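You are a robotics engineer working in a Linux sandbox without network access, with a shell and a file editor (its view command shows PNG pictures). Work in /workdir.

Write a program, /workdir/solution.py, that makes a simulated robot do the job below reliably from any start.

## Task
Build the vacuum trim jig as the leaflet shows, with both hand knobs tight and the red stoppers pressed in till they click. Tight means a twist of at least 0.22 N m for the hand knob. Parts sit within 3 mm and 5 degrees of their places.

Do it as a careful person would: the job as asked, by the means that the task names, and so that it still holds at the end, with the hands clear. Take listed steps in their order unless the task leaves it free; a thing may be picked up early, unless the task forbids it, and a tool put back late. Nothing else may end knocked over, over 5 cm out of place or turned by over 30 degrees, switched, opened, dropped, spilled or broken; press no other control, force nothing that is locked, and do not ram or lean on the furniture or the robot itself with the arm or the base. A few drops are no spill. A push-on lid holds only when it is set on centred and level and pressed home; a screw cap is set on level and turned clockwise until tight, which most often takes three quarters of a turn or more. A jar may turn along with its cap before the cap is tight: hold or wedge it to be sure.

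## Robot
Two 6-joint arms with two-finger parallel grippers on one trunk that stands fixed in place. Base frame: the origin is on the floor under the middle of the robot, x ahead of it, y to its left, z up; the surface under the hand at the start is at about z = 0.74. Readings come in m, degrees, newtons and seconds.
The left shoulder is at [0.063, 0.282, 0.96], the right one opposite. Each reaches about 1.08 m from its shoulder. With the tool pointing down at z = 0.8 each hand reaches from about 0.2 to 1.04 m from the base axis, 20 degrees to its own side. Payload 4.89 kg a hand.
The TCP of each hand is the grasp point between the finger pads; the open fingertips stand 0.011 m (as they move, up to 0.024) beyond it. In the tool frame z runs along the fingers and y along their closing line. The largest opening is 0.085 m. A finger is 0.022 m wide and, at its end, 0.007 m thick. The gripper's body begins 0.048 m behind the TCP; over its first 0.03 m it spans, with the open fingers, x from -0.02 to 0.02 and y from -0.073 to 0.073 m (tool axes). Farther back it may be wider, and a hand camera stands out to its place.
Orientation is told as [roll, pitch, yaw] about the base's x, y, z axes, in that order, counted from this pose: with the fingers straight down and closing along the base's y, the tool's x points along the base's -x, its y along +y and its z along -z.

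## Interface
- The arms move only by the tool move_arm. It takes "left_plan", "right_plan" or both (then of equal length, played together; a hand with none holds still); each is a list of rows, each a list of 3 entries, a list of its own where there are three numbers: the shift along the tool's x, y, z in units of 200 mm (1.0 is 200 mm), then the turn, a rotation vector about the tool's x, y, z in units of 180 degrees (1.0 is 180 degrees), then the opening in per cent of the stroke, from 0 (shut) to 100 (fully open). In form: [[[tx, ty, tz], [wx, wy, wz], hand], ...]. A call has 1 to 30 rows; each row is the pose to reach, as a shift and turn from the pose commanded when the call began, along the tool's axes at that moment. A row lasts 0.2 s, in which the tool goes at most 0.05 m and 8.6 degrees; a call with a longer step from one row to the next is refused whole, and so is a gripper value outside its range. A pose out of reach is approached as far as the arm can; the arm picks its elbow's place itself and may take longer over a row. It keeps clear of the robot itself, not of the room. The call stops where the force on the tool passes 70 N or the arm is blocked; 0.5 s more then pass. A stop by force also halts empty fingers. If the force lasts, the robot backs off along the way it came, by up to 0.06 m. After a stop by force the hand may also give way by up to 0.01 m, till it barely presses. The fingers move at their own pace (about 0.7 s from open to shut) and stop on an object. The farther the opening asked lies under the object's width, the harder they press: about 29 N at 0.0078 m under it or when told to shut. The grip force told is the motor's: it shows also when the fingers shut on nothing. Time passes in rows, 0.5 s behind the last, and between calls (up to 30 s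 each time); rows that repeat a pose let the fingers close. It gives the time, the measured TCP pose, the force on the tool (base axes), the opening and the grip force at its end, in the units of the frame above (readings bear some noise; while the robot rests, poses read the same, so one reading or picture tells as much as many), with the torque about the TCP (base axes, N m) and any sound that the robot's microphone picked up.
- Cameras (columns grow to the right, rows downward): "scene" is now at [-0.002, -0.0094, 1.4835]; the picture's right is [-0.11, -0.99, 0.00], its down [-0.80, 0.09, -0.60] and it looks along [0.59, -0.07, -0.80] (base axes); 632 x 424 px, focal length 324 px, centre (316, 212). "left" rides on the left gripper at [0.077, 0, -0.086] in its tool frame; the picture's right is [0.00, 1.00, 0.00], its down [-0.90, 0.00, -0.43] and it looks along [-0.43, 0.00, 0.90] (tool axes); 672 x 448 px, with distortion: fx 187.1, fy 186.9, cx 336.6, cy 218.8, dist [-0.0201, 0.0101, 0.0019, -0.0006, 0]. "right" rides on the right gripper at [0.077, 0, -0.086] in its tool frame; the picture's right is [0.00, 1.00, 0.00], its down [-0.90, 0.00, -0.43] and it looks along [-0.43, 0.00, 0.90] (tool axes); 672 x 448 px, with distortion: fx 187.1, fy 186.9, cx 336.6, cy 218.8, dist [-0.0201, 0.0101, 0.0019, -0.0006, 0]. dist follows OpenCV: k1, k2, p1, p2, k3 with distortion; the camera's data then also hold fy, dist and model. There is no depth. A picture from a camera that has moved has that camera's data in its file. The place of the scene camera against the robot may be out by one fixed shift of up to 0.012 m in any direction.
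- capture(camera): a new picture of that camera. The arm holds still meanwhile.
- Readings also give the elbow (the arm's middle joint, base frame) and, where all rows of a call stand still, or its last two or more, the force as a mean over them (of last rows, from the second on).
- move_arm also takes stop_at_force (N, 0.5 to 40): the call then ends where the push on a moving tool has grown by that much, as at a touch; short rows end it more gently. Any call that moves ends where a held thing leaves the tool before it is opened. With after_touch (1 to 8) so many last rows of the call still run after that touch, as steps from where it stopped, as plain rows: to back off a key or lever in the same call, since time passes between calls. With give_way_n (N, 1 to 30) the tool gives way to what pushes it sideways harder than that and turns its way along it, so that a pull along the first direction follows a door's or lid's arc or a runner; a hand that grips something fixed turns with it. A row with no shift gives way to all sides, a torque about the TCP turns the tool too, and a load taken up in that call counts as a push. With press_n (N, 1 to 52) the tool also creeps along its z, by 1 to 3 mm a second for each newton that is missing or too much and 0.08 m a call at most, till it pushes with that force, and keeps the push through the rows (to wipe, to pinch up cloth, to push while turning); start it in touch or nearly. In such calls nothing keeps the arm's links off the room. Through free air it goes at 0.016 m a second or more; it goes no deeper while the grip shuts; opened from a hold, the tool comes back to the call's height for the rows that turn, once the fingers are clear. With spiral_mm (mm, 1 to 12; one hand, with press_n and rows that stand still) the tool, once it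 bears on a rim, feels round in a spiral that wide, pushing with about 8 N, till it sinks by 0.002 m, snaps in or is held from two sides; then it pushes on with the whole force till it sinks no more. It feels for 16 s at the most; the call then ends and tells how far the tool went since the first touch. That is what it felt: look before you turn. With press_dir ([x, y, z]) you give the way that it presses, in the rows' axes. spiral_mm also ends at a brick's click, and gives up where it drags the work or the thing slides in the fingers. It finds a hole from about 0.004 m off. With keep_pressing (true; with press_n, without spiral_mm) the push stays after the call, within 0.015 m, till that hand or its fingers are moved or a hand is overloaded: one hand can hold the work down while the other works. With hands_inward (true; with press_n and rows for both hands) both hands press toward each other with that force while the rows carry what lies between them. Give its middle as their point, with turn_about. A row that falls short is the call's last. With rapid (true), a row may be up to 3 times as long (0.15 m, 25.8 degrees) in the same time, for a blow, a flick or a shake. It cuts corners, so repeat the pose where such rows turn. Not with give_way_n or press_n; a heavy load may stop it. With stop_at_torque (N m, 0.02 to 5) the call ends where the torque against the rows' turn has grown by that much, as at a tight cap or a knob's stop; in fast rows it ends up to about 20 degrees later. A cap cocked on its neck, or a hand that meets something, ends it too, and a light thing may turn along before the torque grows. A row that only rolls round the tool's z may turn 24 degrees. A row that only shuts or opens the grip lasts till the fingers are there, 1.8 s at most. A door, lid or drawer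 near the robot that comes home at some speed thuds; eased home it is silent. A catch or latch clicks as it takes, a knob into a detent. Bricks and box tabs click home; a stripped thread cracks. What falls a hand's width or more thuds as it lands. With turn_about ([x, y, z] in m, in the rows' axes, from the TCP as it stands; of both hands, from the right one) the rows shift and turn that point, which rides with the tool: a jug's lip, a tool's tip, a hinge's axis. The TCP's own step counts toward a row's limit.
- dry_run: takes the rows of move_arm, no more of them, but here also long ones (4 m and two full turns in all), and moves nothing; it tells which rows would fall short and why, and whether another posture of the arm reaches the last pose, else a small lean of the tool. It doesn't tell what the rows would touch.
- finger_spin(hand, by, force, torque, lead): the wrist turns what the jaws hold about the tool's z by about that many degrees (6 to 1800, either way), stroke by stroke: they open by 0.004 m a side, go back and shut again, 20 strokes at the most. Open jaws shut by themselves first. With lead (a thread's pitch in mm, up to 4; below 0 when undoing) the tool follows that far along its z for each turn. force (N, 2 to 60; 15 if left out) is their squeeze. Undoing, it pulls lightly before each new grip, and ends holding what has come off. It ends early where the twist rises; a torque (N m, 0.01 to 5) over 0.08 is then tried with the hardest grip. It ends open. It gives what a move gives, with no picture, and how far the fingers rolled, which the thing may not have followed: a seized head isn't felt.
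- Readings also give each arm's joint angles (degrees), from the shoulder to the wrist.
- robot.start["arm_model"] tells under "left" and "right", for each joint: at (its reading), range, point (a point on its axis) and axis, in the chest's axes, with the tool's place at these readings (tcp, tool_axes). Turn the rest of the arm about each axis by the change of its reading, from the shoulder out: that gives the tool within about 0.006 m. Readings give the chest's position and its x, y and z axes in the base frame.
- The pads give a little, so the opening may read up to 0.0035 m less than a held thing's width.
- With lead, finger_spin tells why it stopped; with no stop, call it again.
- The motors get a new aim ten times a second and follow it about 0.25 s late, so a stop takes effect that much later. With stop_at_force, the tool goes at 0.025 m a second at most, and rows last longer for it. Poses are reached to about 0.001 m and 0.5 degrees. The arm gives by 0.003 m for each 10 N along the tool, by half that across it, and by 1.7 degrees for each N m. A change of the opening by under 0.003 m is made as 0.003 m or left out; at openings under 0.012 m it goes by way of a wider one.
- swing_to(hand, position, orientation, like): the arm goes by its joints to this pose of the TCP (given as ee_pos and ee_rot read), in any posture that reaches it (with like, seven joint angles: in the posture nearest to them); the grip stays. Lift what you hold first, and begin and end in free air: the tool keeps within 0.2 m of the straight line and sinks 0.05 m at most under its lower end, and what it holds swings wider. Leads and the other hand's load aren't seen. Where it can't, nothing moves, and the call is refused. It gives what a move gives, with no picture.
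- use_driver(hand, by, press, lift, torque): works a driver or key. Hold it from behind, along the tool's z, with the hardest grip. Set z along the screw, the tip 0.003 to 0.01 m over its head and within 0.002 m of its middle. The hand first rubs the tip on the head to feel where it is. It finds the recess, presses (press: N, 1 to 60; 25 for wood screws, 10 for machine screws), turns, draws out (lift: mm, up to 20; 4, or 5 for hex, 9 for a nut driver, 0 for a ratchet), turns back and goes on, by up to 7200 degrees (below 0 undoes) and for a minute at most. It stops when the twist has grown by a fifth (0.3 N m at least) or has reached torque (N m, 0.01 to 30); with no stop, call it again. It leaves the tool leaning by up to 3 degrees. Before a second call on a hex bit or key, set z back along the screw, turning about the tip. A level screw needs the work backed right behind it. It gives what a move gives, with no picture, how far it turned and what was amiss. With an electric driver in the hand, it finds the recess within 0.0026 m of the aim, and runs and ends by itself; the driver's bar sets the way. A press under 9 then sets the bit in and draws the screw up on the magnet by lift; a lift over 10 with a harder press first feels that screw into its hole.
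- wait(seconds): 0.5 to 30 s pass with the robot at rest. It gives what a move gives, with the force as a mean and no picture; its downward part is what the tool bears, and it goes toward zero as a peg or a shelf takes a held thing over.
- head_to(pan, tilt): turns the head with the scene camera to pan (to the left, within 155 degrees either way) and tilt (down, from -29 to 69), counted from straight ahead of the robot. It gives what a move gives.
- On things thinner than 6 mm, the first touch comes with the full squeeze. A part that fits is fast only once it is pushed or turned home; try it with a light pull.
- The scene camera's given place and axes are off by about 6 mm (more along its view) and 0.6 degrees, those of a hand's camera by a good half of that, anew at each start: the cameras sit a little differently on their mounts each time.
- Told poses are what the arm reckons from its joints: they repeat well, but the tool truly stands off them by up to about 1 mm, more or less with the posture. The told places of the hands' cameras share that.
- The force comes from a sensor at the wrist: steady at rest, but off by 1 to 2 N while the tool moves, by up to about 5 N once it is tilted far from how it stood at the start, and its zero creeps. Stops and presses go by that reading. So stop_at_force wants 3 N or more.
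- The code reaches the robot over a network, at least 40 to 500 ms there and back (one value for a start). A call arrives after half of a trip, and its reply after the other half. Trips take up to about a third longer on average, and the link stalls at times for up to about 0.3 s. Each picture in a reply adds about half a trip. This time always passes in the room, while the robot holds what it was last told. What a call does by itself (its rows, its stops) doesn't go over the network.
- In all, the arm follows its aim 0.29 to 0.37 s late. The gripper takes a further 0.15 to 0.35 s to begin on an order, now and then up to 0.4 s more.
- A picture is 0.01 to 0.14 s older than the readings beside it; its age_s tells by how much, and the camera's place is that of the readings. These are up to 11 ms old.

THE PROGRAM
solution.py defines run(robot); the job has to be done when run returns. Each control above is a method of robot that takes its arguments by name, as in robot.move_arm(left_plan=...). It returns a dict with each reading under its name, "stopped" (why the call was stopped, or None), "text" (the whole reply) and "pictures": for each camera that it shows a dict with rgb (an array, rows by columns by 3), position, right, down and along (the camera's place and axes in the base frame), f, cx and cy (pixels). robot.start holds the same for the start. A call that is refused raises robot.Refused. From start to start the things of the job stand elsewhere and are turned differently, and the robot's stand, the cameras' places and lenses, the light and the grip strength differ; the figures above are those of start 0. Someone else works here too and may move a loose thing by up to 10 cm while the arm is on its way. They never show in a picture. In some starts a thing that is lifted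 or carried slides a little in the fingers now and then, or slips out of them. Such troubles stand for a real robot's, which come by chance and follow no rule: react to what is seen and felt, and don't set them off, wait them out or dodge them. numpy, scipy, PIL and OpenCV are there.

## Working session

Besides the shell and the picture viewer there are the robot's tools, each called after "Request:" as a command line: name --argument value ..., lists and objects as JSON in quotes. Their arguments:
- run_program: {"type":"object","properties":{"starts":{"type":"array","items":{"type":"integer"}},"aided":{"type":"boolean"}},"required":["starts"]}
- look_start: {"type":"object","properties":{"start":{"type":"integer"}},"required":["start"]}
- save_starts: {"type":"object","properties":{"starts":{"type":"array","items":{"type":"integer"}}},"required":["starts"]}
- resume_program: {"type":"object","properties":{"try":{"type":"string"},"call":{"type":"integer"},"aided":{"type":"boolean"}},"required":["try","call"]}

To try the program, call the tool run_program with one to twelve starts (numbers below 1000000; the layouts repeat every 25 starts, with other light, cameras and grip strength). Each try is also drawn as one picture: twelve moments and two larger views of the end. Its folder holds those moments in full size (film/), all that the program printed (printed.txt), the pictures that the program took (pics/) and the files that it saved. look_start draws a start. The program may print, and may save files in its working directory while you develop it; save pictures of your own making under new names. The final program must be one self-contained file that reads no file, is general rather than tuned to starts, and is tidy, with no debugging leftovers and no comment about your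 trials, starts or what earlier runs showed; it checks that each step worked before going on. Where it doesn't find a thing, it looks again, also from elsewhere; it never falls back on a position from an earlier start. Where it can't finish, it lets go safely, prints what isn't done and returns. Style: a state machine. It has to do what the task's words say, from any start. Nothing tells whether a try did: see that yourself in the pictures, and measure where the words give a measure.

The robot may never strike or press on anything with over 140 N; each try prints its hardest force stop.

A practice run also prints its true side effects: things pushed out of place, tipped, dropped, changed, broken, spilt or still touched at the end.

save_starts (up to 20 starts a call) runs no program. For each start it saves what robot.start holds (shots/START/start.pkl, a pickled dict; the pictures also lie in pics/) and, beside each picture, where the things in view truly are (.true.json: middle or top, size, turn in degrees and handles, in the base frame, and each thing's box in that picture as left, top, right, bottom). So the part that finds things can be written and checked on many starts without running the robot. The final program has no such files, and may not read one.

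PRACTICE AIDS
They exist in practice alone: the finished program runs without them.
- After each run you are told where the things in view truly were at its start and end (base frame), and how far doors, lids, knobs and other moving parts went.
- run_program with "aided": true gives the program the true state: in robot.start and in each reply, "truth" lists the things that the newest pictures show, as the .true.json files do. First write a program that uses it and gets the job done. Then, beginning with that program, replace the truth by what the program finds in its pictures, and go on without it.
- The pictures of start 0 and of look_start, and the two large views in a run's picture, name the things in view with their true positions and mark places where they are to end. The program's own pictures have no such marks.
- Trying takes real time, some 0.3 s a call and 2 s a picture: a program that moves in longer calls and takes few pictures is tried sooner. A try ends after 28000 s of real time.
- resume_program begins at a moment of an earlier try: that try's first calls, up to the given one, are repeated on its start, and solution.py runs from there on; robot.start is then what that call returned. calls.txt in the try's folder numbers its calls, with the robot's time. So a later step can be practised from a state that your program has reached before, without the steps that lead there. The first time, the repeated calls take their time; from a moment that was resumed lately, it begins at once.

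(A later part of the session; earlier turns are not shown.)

```bash
cd /workdir && cat src/g_small.py src/h_plan.py
```

```text
# ---------------------------------------------------------------- finding small parts

RESTING_TILTS = {'ball': (0, 92), 'bushing': (0, 77, 180), 'stopper': (0, 69, 180), 'dowel': (0, 90),
                 'ring': (0, 90), 'knob': (0, 102, 180)}
SMALL = tuple(RESTING_TILTS)
TWO_ENDED = ('dowel', 'ring')


def novelty(view):
    """Where a picture shows colours, or edges of many directions, that no known thing accounts for."""
    usable = view.open & (view.strange >= 0)
    field = edge_field(cv2.GaussianBlur(view.smooth, (0, 0), 0.6) / view.camera.white, 0.07)
    field *= (cv2.erode(np.uint8(usable & ~view.known_edges.any(2)), np.ones((3, 3), np.uint8)) > 0)[..., None]
    strength = cv2.GaussianBlur(np.linalg.norm(field, axis=2), (0, 0), 5)
    corners = strength - 0.8 * np.linalg.norm(cv2.GaussianBlur(field, (0, 0), 5), axis=2)
    strange = cv2.GaussianBlur(view.strange * usable, (0, 0), 5)
    return corners * (0.5 + strange) + 0.08 * strange ** 2


def loose_spots(views, known, region, count):
    """Points in space where all views agree that something unknown lies."""
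    points = np.array([region.points(0.004, level) for level in (0.008, 0.02, 0.032)])
    total, weights = np.zeros(points.shape[:3]), np.zeros(points.shape[:3])
    for view in views:
        seen = np.linalg.norm(points - view.eye, axis=-1) < 0.33
        seen[seen] = view.sees(points[seen], known)
        column, row = np.rint(view.project(points[seen])).astype(int).T
        weight = np.linalg.norm(points[seen] - view.eye, axis=1) ** -3
        total[seen] += weight * np.log(novelty(view)[row, column] + 0.02)
        weights[seen] += weight
    score = np.exp((total + 15 * np.log(0.02)) / (weights + 15)) - 0.04
    return [points[score[:, row, column].argmax(), row, column] for row, column in peaks(score.max(0), count, 3)]


@cache
def attitudes(kind):
    """Rotations that cover all ways in which a small part can lie."""
    count, spins = (200, range(0, 180, 15)) if kind == 'knob' else (420, [0])
    heights, bearings = 1 - 2 * np.arange(count) / (count - 1), np.arange(count) * 137.508
    return np.array([turn('z', bearing) @ turn('x', np.degrees(np.arccos(height))) @ turn('z', spin)
                     for height, bearing in zip(heights, bearings) for spin in spins
                     if height > -0.01 or kind not in TWO_ENDED])


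class Patch:
    """The part of a view round a point, as a camera aimed at that point would show it, at 1 mm a pixel."""

    BODY, SHIFT = 28, 22

    def __init__(self, view, centre, others):
        self.sight = centre - view.eye
        self.distance = np.linalg.norm(self.sight)
        self.axes = aligning(UP, unit(self.sight))
        self.zoom = view.focal[0] / self.distance * MM / 3
        steps = np.arange(-self.BODY - self.SHIFT, self.BODY + self.SHIFT + 1) * MM
        points = grid(pose(centre, self.axes), steps, steps, 0)
        pixels = view.project(points)
        self.image, self.strange = view.sample(pixels), np.maximum(read(view.strange, pixels), 0)
        known = read(view.known_edges, pixels, cv2.INTER_NEAREST)
        fresh = ramp((known * unit(read(edge_field(view.smooth, 1), pixels))).sum(-1), 0.85, 0.4)
        self.edges = edge_field(self.image, 0.04) * fresh[..., None]
        nearer = points + (view.eye - points) * 0.02 / self.distance
        self.seen = view.sees(nearer.reshape(-1, 3), [t for t in others if t.kind in SMALL or t.middle[2] > centre[2]])
        self.seen = self.seen.reshape(points.shape[:2])

    def amount(self, colour):
        """The area in square mm that has this colour, near the middle."""
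        core = slice(self.SHIFT + 10, -self.SHIFT - 10)
        return (likeness(colour, self.image) * self.strange * self.seen)[core, core].sum()

    def cells(self, offsets):
        local = offsets @ self.axes
        xy = local[..., :2] * self.distance / (self.distance + local[..., 2:])
        column, row = np.moveaxis(np.clip(np.rint(xy / MM), -self.BODY, self.BODY).astype(int) + self.BODY, -1, 0)
        return row * (2 * self.BODY + 1) + column

    def scores(self, shape, rotations, offsets):
        """The evidence for a shape in each of the rotations, with its middle at each of the offsets."""
        side = 2 * self.BODY + 1
        colours = sorted(set(shape.colours) - {None})
        layers = np.dstack([self.edges, np.ones(self.seen.shape)]
                           + [worth_of(c, self.image, self.strange) for c in colours]) * self.seen[..., None]
        layers = cv2.GaussianBlur(np.float32(layers), (0, 0), 0.8)
        windows = np.lib.stride_tricks.sliding_window_view(layers, (side, side), (0, 1))[::2, ::2]
        eyes = shape.middle - self.sight @ rotations
        points, along, length = shape.outline(eyes)
        along = (along @ rotations.transpose(0, 2, 1) @ self.axes)[..., :2]
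        length = length * np.linalg.norm(along, axis=-1) / MM * self.zoom
        edge_cells = self.cells((points - shape.middle) @ rotations.transpose(0, 2, 1))
        face_cells = self.cells((shape.faces[:, :3] - shape.middle) @ rotations.transpose(0, 2, 1))
        face_layer = 3 + np.array([colours.index(c) if c else 0 for c in shape.colours])
        direction = doubled(along)
        values = np.c_[length * direction[..., 0], length * direction[..., 1], -0.2 * length,
                       shape.showing(eyes) / MM ** 2 * self.zoom ** 2]
        cells = np.c_[edge_cells, edge_cells + side ** 2, edge_cells + 2 * side ** 2, face_cells + face_layer * side ** 2]
        used = values != 0
        templates = sparse.csr_matrix((np.float32(values[used]), cells[used], np.r_[0, np.cumsum(used.sum(1))]),
                                      (len(rotations), layers.shape[2] * side ** 2))
        scores = templates @ np.ascontiguousarray(windows.reshape(len(windows) ** 2, -1).T)
        shifts = np.clip(np.rint((offsets @ self.axes)[:, :2] / MM / 2 + self.SHIFT / 2), 0, self.SHIFT).astype(int)
        return scores[:, shifts[:, 1] * (self.SHIFT + 1) + shifts[:, 0]]


def views_of(views, point, count, others):
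    """The nearest views that see a point, from sides as different as may be."""
    around = point + np.r_[np.eye(3), -np.eye(3)[:2]] * 0.008
    worth = {view: view.sees(around, others).mean() ** 2 / np.linalg.norm(point - view.eye) ** 2 for view in views}
    chosen = []
    while len(chosen) < count and worth and max(worth.values()) > 0:
        best = max(worth, key=worth.get)
        chosen.append(best)
        worth = {view: value * ramp(angle_between(view.eye - point, best.eye - point), -5, 25)
                 for view, value in worth.items() if view is not best}
    return chosen


def top_of(things, points):
    """The height of the highest of the things, or of the bench, at these points."""
    top = np.full(len(points), TABLE)
    for thing in things:
        near = np.flatnonzero(np.linalg.norm((points - thing.middle)[:, :2], axis=1) < thing.shape.radius)
        back = inverse(thing.pose)
        above = apply(back, np.c_[points[near, :2], np.full(len(near), 2.0)])
        for solid in thing.shape.solids if len(near) else ():
            enter, leave = crossing(solid, above, -back[:3, 2])
            top[near] = np.maximum(top[near], np.where(enter < leave, 2.0003 - enter, 0))
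    return top


def unlikeliness(thing, others):
    """What speaks against a pose of a small part: that it floats, or sinks into something, or is a rare one."""
    tilt = angle_between(thing.pose[:3, 2], UP)
    if thing.corners[:, 2].max() < top_of(others, thing.middle[None])[0] + 0.006:
        return np.inf
    room = clearance(thing.shape.hull, thing.pose[None], others).min() / MM
    sunk = (TABLE - thing.corners[:, 2].min()) / MM if tilt < 3 else -room
    rare = 8 * (3 < tilt < 177) + 14 * (thing.kind == 'ring' and 20 < tilt < 160) + 20 * (thing.kind == 'ball' and tilt > 110)
    return rare + 4 * max(room - 1.2, 0) + 4 * max(sunk - 2, 0)


class Guess:
    """A small part at a pose, with what the pictures and its support say for it."""

    def __init__(self, views, thing, others):
        self.thing, self.rating = thing, Rating(views, thing, others)
        self.worth = self.rating.evidence - unlikeliness(thing, others)


def rest_on(thing, others):
    """Lets a part down onto what is just under it, or lifts it out of that; tells whether there is such a thing."""
    lifts = np.arange(-4, 4.1, 0.25) * MM
    free = clearance(thing.shape.hull, np.array([shifted(thing.pose, z * UP) for z in lifts]), others).min(0) > -1e-4
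    if free[0] or not free[-1]:
        return False
    thing.pose = shifted(thing.pose, lifts[free][0] * UP)
    return True


def settled(views, thing, others):
    """Refines a small part; where it lies about as such parts come to rest, it is taken to lie just so."""
    refine(views, [thing], FREE, NEAR, others)
    if thing.kind in TWO_ENDED and thing.pose[2, 2] < 0:
        thing.pose = thing.pose @ pose(2 * thing.shape.middle, turn('x', 180))
    R = thing.pose[:3, :3]
    bearing = np.degrees(np.arctan2(R[1, 2], R[0, 2])) + 90
    if thing.kind != 'knob':
        thing.pose[:3, :3] = turn('z', bearing) @ turn('x', angle_between(R[:, 2], UP))
    free = Guess(views, thing, others)
    for tilt in RESTING_TILTS[thing.kind]:
        rest = turn('z', bearing if 0 < tilt < 180 else yaw_of(R)) @ turn('x', tilt)
        off = min(gap(pose(R=R), pose(R=rest @ turn('z', spin)))[1] for spin in (0, 180))
        if (off if thing.kind == 'knob' else angle_between(R[:, 2], rest[:, 2])) < (30 if tilt % 180 == 0 else 12):
            resting = Thing(thing.kind, pose(thing.middle - rest @ thing.shape.middle, rest))
            refine(views, [resting], spread(0.005, (0.001, 0.001, 10)), NEAR, others)
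            if rest_on(resting, others):
                refine(views, [resting], spread((0.005, 0.005, 0.0004), (0.001, 0.001, 10)), NEAR[1:], others)
            guess = Guess(views, resting, others)
            if guess.worth > free.worth - 0.04 * free.rating.length:
                return guess
    return free


def identify(views, spot, kinds, others):
    """Guesses at the small part near a spot: the best for each of the kinds that its colour allows."""
    views = views_of(views, spot, 4, others)
    patches = [Patch(view, spot, others) for view in views]
    if len(patches) < 2:
        return []
    steps = np.arange(-14, 15, 2) * MM
    offsets = np.array(list(product(steps, steps, np.arange(-26, 15, 2) * MM)))
    ground = top_of(others, grid(pose(spot), 2 * steps, 2 * steps, 0).reshape(-1, 3)).max()
    guesses = []
    for kind in kinds:
        shape, rotations = SHAPES[kind], attitudes(kind)
        colour, least = {'stopper': ('red', 50), 'bushing': ('brass', 80), 'knob': ('black', 120)}.get(kind, ('grey', 25))
        if np.mean([patch.amount(colour) for patch in patches]) < least:
            continue
        scores = np.concatenate([sum(patch.scores(shape, rotations[k:k + 420], offsets) for patch in patches)
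                                 for k in range(0, len(rotations), 420)])
        foot = (rotations[:, 2] @ (shape.corners - shape.middle).T).min(1)[:, None] + spot[2] + offsets[:, 2]
        scores[(foot < TABLE - 0.003) | (foot > ground + 0.004)] = -np.inf
        best, place = scores.max(1), scores.argmax(1)
        tilts = np.degrees(np.arccos(rotations[:, 2, 2]))
        bands = [np.flatnonzero((tilts >= low) & (tilts < high)) for low, high in pairwise((0, 1, 58, 95, 135, 181))]
        starts = [band[best[band].argmax()] for band in bands if len(band)]
        tries = [settled(views, Thing(kind, pose(spot + offsets[place[k]] - rotations[k] @ shape.middle, rotations[k])),
                         others) for k in starts if best[k] > max(0.5 * best.max(), 0)]
        guesses += sorted(tries, key=lambda guess: -guess.worth)[:1]
    return guesses


def find_small(views, wanted, known, region):
    """The wanted small parts, a kind for each, as far as the views show them."""
    found, wanted = [], list(wanted)

    def accept(guesses, least):
        for guess in sorted(guesses, key=lambda guess: -guess.worth):
            thing = guess.thing
            if guess.worth > least and thing.kind in wanted and not any(t.touches(thing.middle, 0.003) for t in found):
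                found.append(thing)
                wanted.remove(thing.kind)

    for least in (24, 10):
        if wanted:
            fresh, guesses = [view.discounting(known + found) for view in views], []
            for spot in loose_spots(fresh, known + found, region, len(wanted) + 5):
                if wanted and not any(thing.touches(spot, 0.004) for thing in found):
                    guesses += identify(fresh, spot, sorted(set(wanted)), known + found)
                    accept(guesses, 70 if {'bushing', 'knob', 'ring', 'stopper'} & set(wanted) else 35)
            accept(guesses, least)
    return found


# ---------------------------------------------------------------- how to hold and move a part

LEAST_GAP, WIDEST_GAP = 0.003, 0.007
ROUND = ('ball', 'bushing', 'stopper', 'ring', 'dowel')
HALF_TURN = ('knob', 'baffle', 'plain wall', 'gasket', 'crown')


def faces(width, half, low, high, turns=(0,), places=(0,), frame=np.eye(4)):
    """Opposite faces that the fingers can take, square to y (mm): their length, bottom and top, and places on them."""
    return width, half, low, high, places, [frame @ pose(R=turn('z', degrees)) for degrees in turns]


GRIP_FACES = {
    'ball': [faces(16, 0, 14, 24)],
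    'bushing': [faces(24, 0, 15.5, 24)],
    'stopper': [faces(18, 0, 9, 21)],
    'ring': [faces(22, 0, 0, 10)],
    'dowel': [faces(10, 0, 13, 34)],
    'knob': [faces(12, 18, 17, 30, places=(-12, 0, 12)), faces(44, 3, 14, 30, [90]),
             faces(30, 6, -5, 5, [0, 180], frame=pose((0, 0, 0.015), turn('x', 90)))],
    'long wall': [faces(16, 110, 33, 63, [0, 180], (-80, -60, -40, -20, 0, 20, 40, 60, 80))],
    'hose wall': [faces(15, 48, 30, 55, [90, 270], (-28, -22, 0, 22, 28))],
    'baffle': [faces(15, 48, 37, 55, [90])],
    'plain wall': [faces(15, 48, 30, 55, [90], (-28, -22, 0, 22, 28))],
    'gasket': [faces(16, 66, 0, 4, [0, 180], (-51, -38, -24, 0, 24, 38, 51), pose((0, 0.052, 0)))],
    'nest': [faces(42, 38, 12, 28, [0, 180])],
    'crown': [faces(42, 38, 0, 22)],
}


def symmetric(kind, T):
    """All poses in which a part lies just as it does at this one."""
    turns = range(0, 360, 15 if kind in ROUND else 180 if kind in HALF_TURN else 360)
    poses = [T @ pose(R=turn('z', degrees)) for degrees in turns]
    if kind in TWO_ENDED:
        poses += [S @ pose(2 * SHAPES[kind].middle, turn('x', 180)) for S in poses]
    return np.array(poses)


class Grasps:
    """Ways to hold a part at one width: poses of the tool on the part, and how poor a hold each of them gives."""

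    def __init__(self, kind, width, tools, costs):
        self.width = width
        self.hull, self.wanted = hand_hull(width + 0.001, width + 2 * LEAST_GAP)
        keep = (SHAPES[kind].hull.distance(self.hull, tools) >= self.wanted).all(0)
        self.tools, self.cost = tools[keep], costs[keep]


def pad_depth(points, width):
    """How far points, given in the tool's frame, lie within the outline of the pads."""
    beyond = points[:, 2] - fingertip(width)
    return np.minimum(0.011 - np.abs(points[:, 0]), np.minimum(-beyond, beyond + 0.036))


@cache
def face_grasps(kind):
    """All grasps that lay the pads flat on faces of a part."""
    groups = []
    for width, half, low, high, places, frames in GRIP_FACES[kind]:
        face = np.array([(u, 0, z) for u in np.arange(-half, half + 1, 2) for z in np.arange(low + 0.5, high)]) * MM
        tilts = range(-165, 181, 15) if kind in SMALL else range(-50, 51, 10)
        tools = np.array([pose((place * MM, 0, (low + high) / 2 * MM), turn('y', tilt) @ FINGERS_DOWN)
                          @ pose((aside * MM, 0, depth * MM - fingertip(width * MM)))
                          for tilt, place, aside, depth
                          in product(tilts, places, range(-9, 10, 3) if half < 10 else [0], range(0, 17, 2))])
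        weights = np.array([ramp(pad_depth(apply(back, face), width * MM), 0, 0.003) for back in inverse(tools)])
        share = weights.sum(1) / weights.sum(1).max()
        lever = weights @ face[:, 0] / (weights.sum(1) + 1e-9)
        costs = (4 * (1 - share) ** 2 + (lever / 0.04) ** 2)[share > 0.3]
        groups.append(Grasps(kind, width * MM, np.concatenate([frame @ tools[share > 0.3] for frame in frames]),
                             np.tile(costs, len(frames))))
    return groups


def pinches(thing):
    """Grasps from above on whatever of a part lies opposite, for parts whose faces the fingers can't get at."""
    points, found = apply(thing.pose, thing.shape.faces[:, :3]), {}
    for bearing, lean, aside, depth in product(range(0, 360, 15), (-30, -15, 0, 15, 30), (-6, 0, 6), range(-3, 10, 3)):
        tool = pose(thing.middle, turn('z', bearing) @ turn('y', lean) @ FINGERS_DOWN) @ pose((aside * MM, 0, (depth - 24) * MM))
        local = apply(inverse(tool), points)
        local = local[pad_depth(local, 0.02) > 0]
        if len(local) > 10:
            ends = [local[side * local[:, 1] > (side * local[:, 1]).max() - 0.001].mean(0) for side in (-1, 1)]
            slant, span = angle_between(ends[1] - ends[0], (0, 1, 0)), np.ptp(local[:, 1])
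            if slant < 22 and span > 0.008 and pad_depth(np.array(ends), 0.02).min() > 0.002:
                width = np.ceil(span / 0.003) * 0.003
                tool = tool @ pose((0, np.mean(ends, 0)[1], 0.024 - fingertip(width)))
                off = np.linalg.norm(np.cross(apply(inverse(tool), thing.middle) - ends[0], unit(ends[1] - ends[0])))
                found.setdefault(width, []).append((inverse(thing.pose) @ tool, (slant / 12) ** 2 + (off / 0.008) ** 2))
    return [Grasps(thing.kind, width, *map(np.array, zip(*ways))) for width, ways in found.items()]


def backed_off(tool, distance):
    """The tool drawn back as nearly straight up as the planes of its pads allow."""
    return shifted(tool, distance * unit(UP - tool[2, 1] * tool[:3, 1]))


def hand_room(arm, hull, wanted, tools, obstacles):
    """The room that hand and wrist have to spare at each of the tool's poses."""
    room = (clearance(hull, tools, obstacles) - wanted).min(0)
    for joints in arm.kinematics.wrist_joints(arm.kinematics.stance(tools)):
        poses = np.tile(np.eye(4), (len(tools), 1, 1))
        poses[:, :3, 3] = joints
        room = np.minimum(room, clearance(WRIST_HOUSING, poses, obstacles)[0])
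    return room


def strain(arm, grasps, tools, obstacles):
    """How awkward each of the tool's poses is for an arm; infinite where it can't be taken."""
    stance = arm.kinematics.stance(tools)
    slack = np.minimum(arm.kinematics.slack(stance), arm.kinematics.slack(stance + (0, 0, 0.05, 0, 0, 0)))
    tilt = np.degrees(np.arccos(np.clip(-tools[:, 2, 2], -1, 1)))
    usable = (slack > 0) & (tools[:, 2, 3] + fingertip(grasps.width) * tools[:, 2, 2] - 0.011 * np.abs(tools[:, 2, 0]) > TABLE)
    room = np.zeros(len(tools))
    room[usable] = hand_room(arm, grasps.hull, grasps.wanted, tools[usable], obstacles)
    cost = ((tilt / 42) ** 2 + 10 * tools[:, 2, 1] ** 2 + (stance[:, 5] / 165) ** 6 + 0.1 * (stance[:, 5] / 90) ** 2
            + ramp(slack, 0.015, 0) + 1.5 * ramp(room, 0.005, 0.0008) ** 3)
    return np.where(room > 0.0008, cost, np.inf)


class Stop:
    """A place where a part is taken up or set down: for each arm and grasp, its best pose there and the cost."""

    def __init__(self, groups, poses, extras, arms, obstacles):
        self.ways = [(arm, grasps, k) for arm in arms for grasps in groups for k in range(len(grasps.tools))]
        costs = []
        for arm, grasps in product(arms, groups):
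            upward = np.einsum('pi,gij->jpg', poses[:, 2, :3], grasps.tools[:, :3, :3])
            row, column = np.nonzero((upward[2] < -0.44) & (np.abs(upward[1]) < 0.6))
            costs.append(np.full(upward.shape[1:], np.inf))
            costs[-1][row, column] = strain(arm, grasps, poses[row] @ grasps.tools[column], obstacles) + grasps.cost[column] / 2
        costs = np.concatenate(costs, 1) + np.reshape(extras, (-1, 1))
        self.poses, self.best, self.cost = poses, costs.argmin(0), costs.min(0)


class Transfer:
    """The best way to take a part from one stop to another in one grasp."""

    def __init__(self, source, target):
        costs = source.cost + target.cost
        k = costs.argmin()
        self.cost = costs[k]
        self.arm, self.grasps, row = source.ways[k]
        self.grasp = self.grasps.tools[row]
        self.start, self.end, self.choice = source.poses[source.best[k]], target.poses[target.best[k]], target.best[k]


def resting_poses(kind):
    """The poses in which a part lies still on the bench, over the origin, and how unsafe each is."""
    poses, risks, shape = [], [], SHAPES[kind]
    for tilt in RESTING_TILTS.get(kind, (0,)):
        for yaw in range(0, 360 if tilt % 180 or kind not in HALF_TURN else 180, 360 if kind in ROUND and not tilt % 180 else 30):
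            R = turn('z', yaw) @ turn('x', tilt)
            poses.append(pose(-R @ shape.middle * (1, 1, 0) - (shape.corners @ R[2]).min() * UP, R))
            risks.append({'ball': 2, 'dowel': 1}.get(kind, 0) * (tilt == 0))
    return poses, risks


def free_spots(kind, region, obstacles, arms, count):
    """Places on the bench with much room for a part, far enough apart and in easy reach."""
    points = region.points(0.02).reshape(-1, 3)
    probe = Hull([np.array([[0, 0, 0.004], [0, 0, 0.05]])], SIDES)
    room = np.min([thing.shape.hull.distance(probe, inverse(thing.pose) @ np.array([pose(p) for p in points]))[0]
                   for thing in obstacles], axis=0)
    far = np.array([np.linalg.norm((points - arm.kinematics.shoulder)[:, :2], axis=1) for arm in arms])
    spots = []
    for distance in (*far, far.max(0)) * count:
        worth = np.minimum(room, SHAPES[kind].radius + 0.06) - 0.25 * np.maximum(distance - 0.62, 0)
        spots.append(points[worth.argmax()])
        room = np.where(np.linalg.norm(points - spots[-1], axis=1) < 0.07, 0, room)
    return spots


def relay_transfer(kind, source, target, arms, obstacles, region):
    """The first leg of the best way to the target on which the part is set down and taken anew, and its whole cost."""
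    arrivals, departures = [], []
    for spot in free_spots(kind, region, obstacles, arms, 2):
        for T, risk in zip(*resting_poses(kind)):
            T = shifted(T, spot)
            if min(t.shape.hull.distance(SHAPES[kind].hull, inverse(t.pose) @ T[None]).min() for t in obstacles) > 0.012:
                departures.append(Stop(face_grasps(kind), symmetric(kind, T), 1 + risk, arms, obstacles))
                arrivals.append(departures[-1])
                if kind in ROUND and abs(T[2, 2]) < 0.9:
                    level = pose(T[:3, 3] * (1, 1, 0) + (TABLE + 0.018) * UP, turn('z', yaw_of(T)) @ turn('x', 90))
                    poses = np.r_[symmetric(kind, T), symmetric(kind, level)]
                    arrivals[-1] = Stop(face_grasps(kind), poses, np.repeat([1, 3], len(poses) // 2), arms, obstacles)
    onward = np.array([(stop.cost + target.cost).min() for stop in departures])
    between = np.array([[(a.cost + b.cost).min() for b in arrivals] for a in departures])
    for _ in range(2 if arrivals else 0):
        onward = np.minimum(onward, (between + onward).min(1))
    legs = [(Transfer(source, stop), rest) for stop, rest in zip(arrivals, onward)]
    return min(((leg, leg.cost + rest) for leg, rest in legs), key=lambda way: way[1], default=(None, np.inf))


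def pinch_transfer(thing, arms, obstacles, region):
    """The best way to pinch a part as it lies and to put it down, lying just so, where there is room."""
    groups, foot = pinches(thing), thing.corners[:, 2].min()
    centred = shifted(thing.pose, (0.002 - foot) * UP - thing.middle * (1, 1, 0))
    poses = [flat_pose(*spot, yaw) @ centred for spot in free_spots(thing.kind, region, obstacles, arms, 1)
             for yaw in range(0, 360, 45)]
    stops = [Stop(groups, np.array(options), 0, arms, obstacles) for options in ([thing.pose], poses) if groups]
    return Transfer(*stops) if stops else None
```

```bash
cd /workdir && ls runs/021_start20 runs/021_start20/film | head -40; grep -n -i "force\|blocked" runs/021_start20/log.txt | cut -c1-260 | head -20; cat src/x4.py; cat tools/lg.sh tools/build.sh
```

```text
runs/021_start20:
calls.txt
film
film.png
log.txt
pics
printed.txt
solution.py
state_0066_101.1.pkl

runs/021_start20/film:
00_101s.png
01_119s.png
02_133s.png
03_158s.png
04_178s.png
05_209s.png
06_232s.png
07_274s.png
08_304s.png
09_358s.png
10_397s.png
11_462s.png
182: 323.3    play r 1 {} off [-4.89 -4.69 20.2 ] F [-3.   1.3 -1.4] w 84.8 stopped in row 1 (right hand): the force on the tool passed its limit at 82 N (the readings are from after the stop) stops so far: 1, the hardest at 82 N
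199: 344.4    play r 6 {'rapid': True} off [-14.2   -9.76   1.1 ] F [-13.1  -1.1   0.4] w 79.2 stopped in row 6 (right hand): the force on the tool passed its limit at 96 N (the readings are from after the stop) stops so far: 2, the hardest at 96 N
200: 345.6    play r 1 {'rapid': True} off [-11.7   -6.76  15.7 ] F [-16.4  -1.5   4.8] w 76.4 stopped in row 1 (right hand): the force on the tool passed its limit at 84 N (the readings are from after the stop) stops so far: 3, the hardest at 96 N
201: 347.2    play r 3 {} off [-10.8   -4.16  10.7 ] F [-8.1  2.6 -1.6] w 80.8 stopped in row 3 (right hand): the force on the tool passed its limit at 79 N (the readings are from after the stop) stops so far: 4, the hardest at 96 N
203: 350.2    play r 3 {} off [-15.89  -5.02  12.3 ] F [-18.1   1.8  -5. ] w 82.8 stopped in row 3 (right hand): the force on the tool passed its limit at 87 N (the readings are from after the stop) stops so far: 5, the hardest at 96 N
230: 384.7    play r 1 {'rapid': True} off [ 1.03  0.71 10.3 ] F [-16.8   3.2  -1. ] w 85.2 stopped in row 1 (right hand): the force on the tool passed its limit at 70 N (the readings are from after the stop) stops so far: 6, the hardest at 96 N
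252: 418.6    play r 6 {} off [ 2.28 -1.88 17.3 ] F [-4.8  1.3 -1.1] w 85.2 stopped in row 3 (right hand): the force on the tool passed its limit at 70 N (the readings are from after the stop) stops so far: 7, the hardest at 96 N
def choose(self):
    arm=self.arm; K=arm.kinematics; rng=np.random.default_rng(1)
    def err(G):
        T=arm.tool; return np.r_[(T-G)[:3,3]*1e3, wrap(yaw_of(T)-yaw_of(G))]
    for r in (0.5,0.88):
        for mode in ('plain','kick','kick2'):
            for trial in range(5):
                G=K.tool(np.array([rng.uniform(-40,-25),r+rng.uniform(-.01,.01),0.93,-5,0,rng.uniform(-90,90)]))
                arm.travel(shifted(G,0.012*UP),[]); arm.move(G); line=''
                for k in range(5):
                    e=err(G); line+=' (%.1f %.2f)'%(np.hypot(*e[:2]),e[3])
                    if np.hypot(*e[:2])<0.25 and abs(e[3])<0.12: break
                    T=pose(arm.aim[:3,3]-e[:3]*MM,turn('z',-e[3])@arm.aim[:3,:3])
                    side=np.cross(UP,unit((T[:3,3]-K.shoulder)*(1,1,0)))
                    kick=pose(T[:3,3]+0.003*UP+side*0.002,turn('z',-0.5)@T[:3,:3])
                    arm.play([T] if mode=='plain' else [kick,kick,T] if mode=='kick' else [kick,kick,kick,between(kick,T,0.5),T,T])
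                G2=shifted(G,-0.004*UP); arm.play([shifted(arm.aim,-z*MM*UP) for z in (1,2,3,4)]); e=err(G2)
                note('R',r,mode,line,'-> %.1f %.2f'%(np.hypot(*e[:2]),e[3]))
Job.choose=choose
def patch(job):
    for a in job.arms:
        a.home=a.kinematics.tool(np.array([95*a.kinematics.side,0.3,1.05,0,0,0.]))
#!/bin/bash
# condensed log: lg.sh run [from] [to]
f=$(ls -d /workdir/runs/$1*|tail -1)/log.txt
awk -v a=${2:-0} -v b=${3:-99999} '($1+0>=a && $1+0<=b) || $1+0==0' $f | grep -v '^ *0.0 \| route \|play . [0-9]* {\(.rapid.: True\)\?} .* w [0-9.]*  $' | sed 's/  */ /g; s/\[ /[/g; s/ \]/]/g; s/ real [0-9]* cpu [0-9]* mem [0-9]*//' | cut -c1-${W:-230}
#!/bin/bash
cd /workdir
if [ "$1" = final ]; then cat src/[a-w]_*.py | grep -v '#D$' > solution.py; else cat src/[a-w]_*.py src/y_dev.py $@ > solution.py; fi
python -m py_compile solution.py && wc -l solution.py
```

View /workdir/runs/021_start20/film/09_358s.png

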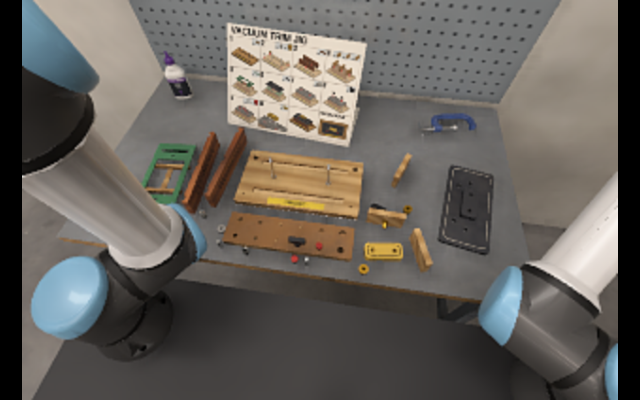

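View /workdir/runs/019_start20/film.png

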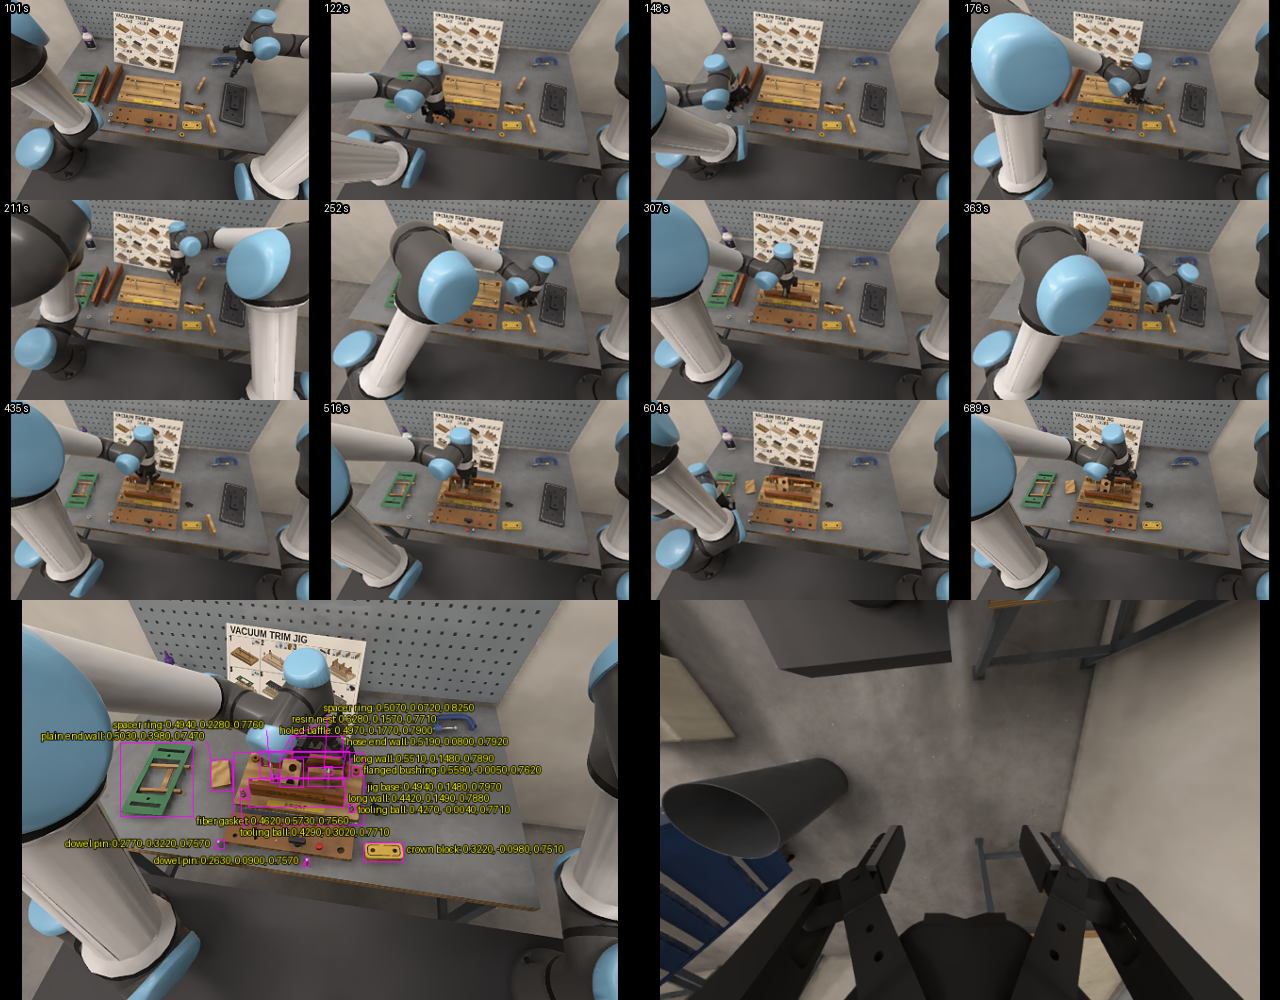

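```bash
cd /workdir && W=260 tools/lg.sh 019 485 560 | head -40; cat src/x5.py; cat tools/see.py; cat tools/ed.py
```

```text
 486.1 play r 19 {'stop_at_force': 5} off [-1.04 4.36 57.13] F [-0.2 0. 1.3] w 14.8 stopped in row 3 (right hand): the force on the tool changed by as much as was asked; the commanded pose now lies on the row's line, as far along as the tool got stopped in row
 486.1 home part off [-3.47 -1.42 55.93] [0.42 0.1 0.65] F [-0.2 0. 1.3] T [-0.09 -0.07 0.02]
 486.1 == release call 242 plain wall
 491.0 base seen [2.21 -1.57 1.24] [0.53 -0.07 0.1]
 491.0 SEATED plain wall [-2.42 -1.61 -0.23] [0.12 -0.31 0.01] edges 0.36 colour 1.00
 491.0 == choose call 246 plain wall
 491.0 == plan call 246 gasket
 491.0 plan gasket left cost 1.7 tilts 0 0 w 0.016 seat [0. 0. 80.] drop 0.007
 491.0 == fetch call 246 gasket
 500.1 fetch gasket moved 0.2 0.0 edges 0.81 colour 0.99
 506.3 play l 7 {'stop_at_force': 6} off [-2.61 -0.11 3.66] F [0. -0.8 -0.6] w 30.4 
 508.1 gripped 16.0 for 16.0 35.0
 509.3 hold [-0.07 -0.05 -0.17] [0.58 -0.3 0.17] edges 0.84 colour 1.00
 509.3 == seat call 255 gasket
 511.8 play l 16 {'rapid': True} off [13.99 317.93 8.5] F [0.2 0.2 -0.2] w 0.0 stopped in row 6 (left hand): the held thing left the tool; the commanded pose is now the measured one stopped in row 6 (left hand): the held thing left the tool; the commanded pose
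 511.8 hold [-0.28 0.02 0.12] [0.08 0.11 0.18] edges 0.07 colour 0.14
 511.8 base seen [1.15 -0.32 0.89] [0.42 0.03 0.36]
 515.6 over part off [-0.01 -1.15 36.09] [-0.3 -0.29 -179.89] F [1.2 -0.3 -0.6] T [0.06 0.18 0.]
 517.8 play l 6 {'stop_at_force': 4} off [-0.84 0.11 0.66] F [-0.5 0.1 0.9] w 0.0 
 517.8 entered part off [-0.35 -0.9 28.5] [-0.14 -0.28 -179.79] F [-0.5 0.1 0.9] T [-0.01 -0.07 0.]
 520.4 play l 8 {'stop_at_force': 5} off [-0.7 0.2 -0.04] F [0.6 -0.7 -0.5] w 0.0 
 520.4 home part off [-0.43 -0.77 5.8] [-0.14 -0.28 -179.79] F [0.6 -0.7 -0.5] T [0.11 0.08 0.]
 520.4 == release call 260 gasket
 525.6 base seen [0.28 -1.84 -0.02] [-0.2 -0.15 -0.13]
 525.6 SEATED gasket [0.12 -0.67 1.05] [-0.17 0.21 -179.9] edges 0.18 colour 0.00
 525.6 == choose call 264 gasket
 525.6 == plan call 264 nest
 525.6 plan nest right cost 0.5 tilts 0 0 w 0.042 seat [0. 0. 84.] drop 0.0
 525.6 == fetch call 264 nest
 533.9 fetch nest moved 0.6 0.0 edges 0.80 colour 0.71
 539.4 play r 6 {'stop_at_force': 6} off [-3.24 0.75 -0.68] F [-0.2 0.5 0.5] w 56.4 
 542.1 gripped 42.0 for 42.0 34.4
 543.2 hold [0.59 0.12 0.62] [-0.02 -0.16 -0.05] edges 0.71 colour 0.65
 543.2 == seat call 273 nest
 548.4 hold [-0.12 0.02 0.25] [-0.06 0.26 0.05] edges 0.72 colour 0.68
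 548.4 base seen [0. 0. 0.] [0. 0. 0.]
 550.2 over part off [-0.2 -0.88 32.86] [-0.28 0.2 -0.38] F [-0.2 0. -4.9] T [-0.02 -0.03 0.03]
 552.3 play r 6 {'stop_at_force': 4} off [-0.73 0.37 5.14] F [0.2 0.3 -4.7] w 42.0 stopped in row 6 (right hand): the force on the tool changed by as much as was asked; the commanded pose now lies on the row's line, as far along as the tool got stopped in row 
 552.3 entered part off [-0.25 -0.88 29.13] [-0.28 -0.2 -0.38] F [0.2 0.3 -4.7] T [-0.05 0.01 0.02]
_choose=Job.choose
def choose(self):
    if self.open_seats and self.open_seats[0][0].kind==STOP_AT: return None
    return _choose(self)
Job.choose=choose
STOP_AT='knob'
def patch(job):
    for a in job.arms:
        home=a.kinematics.tool(np.array([95*a.kinematics.side,0.3,1.05,0,0,0.]))
        if gap(home,a.home)[0]>0.01:
            a.home=home
            if a is not job.arm: a.travel(a.home,job.obstacles())
from lib import *
import os
os.chdir('/tmp'); exec(open('/workdir/src/y_dev.py').read().split('SAVE_AT =')[0].replace("open('log.txt', 'w')","None"))
Thing.__module__='x'
# usage: see.py run pattern [crop mm] [cols] [scale]
run=sys.argv[1]; files=[f for p in sys.argv[2].split(',') for f in sorted(glob.glob('/workdir/runs/%s*/see_%s*.pkl'%(run,p)))]
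crop=eval(sys.argv[3]) if len(sys.argv)>3 else None; cols=int(sys.argv[4]) if len(sys.argv)>4 else 2; scale=float(sys.argv[5]) if len(sys.argv)>5 else 1
ims=[]
for f in files:
    views,things=undump(f)
    for v in views[:6]:
        ims.append(label(draw(v,things if os.environ.get('RAW') is None else [],scale,crop),os.path.basename(f)[4:-4]))
sheet(ims,cols); print(len(ims))
def sub(f,a,b,n=1):
    f=f if f.startswith('/') else '/workdir/src/'+f
    s=open(f).read(); assert s.count(a)>=1,(f,a); assert n==0 or s.count(a)==1,('many',f,a); open(f,'w').write(s.replace(a,b))
def between(f,a,b,new):
    f='/workdir/src/'+f; s=open(f).read(); i=s.index(a); j=len(s) if b is None else s.index(b,i); open(f,'w').write(s[:i]+new+s[j:])
```

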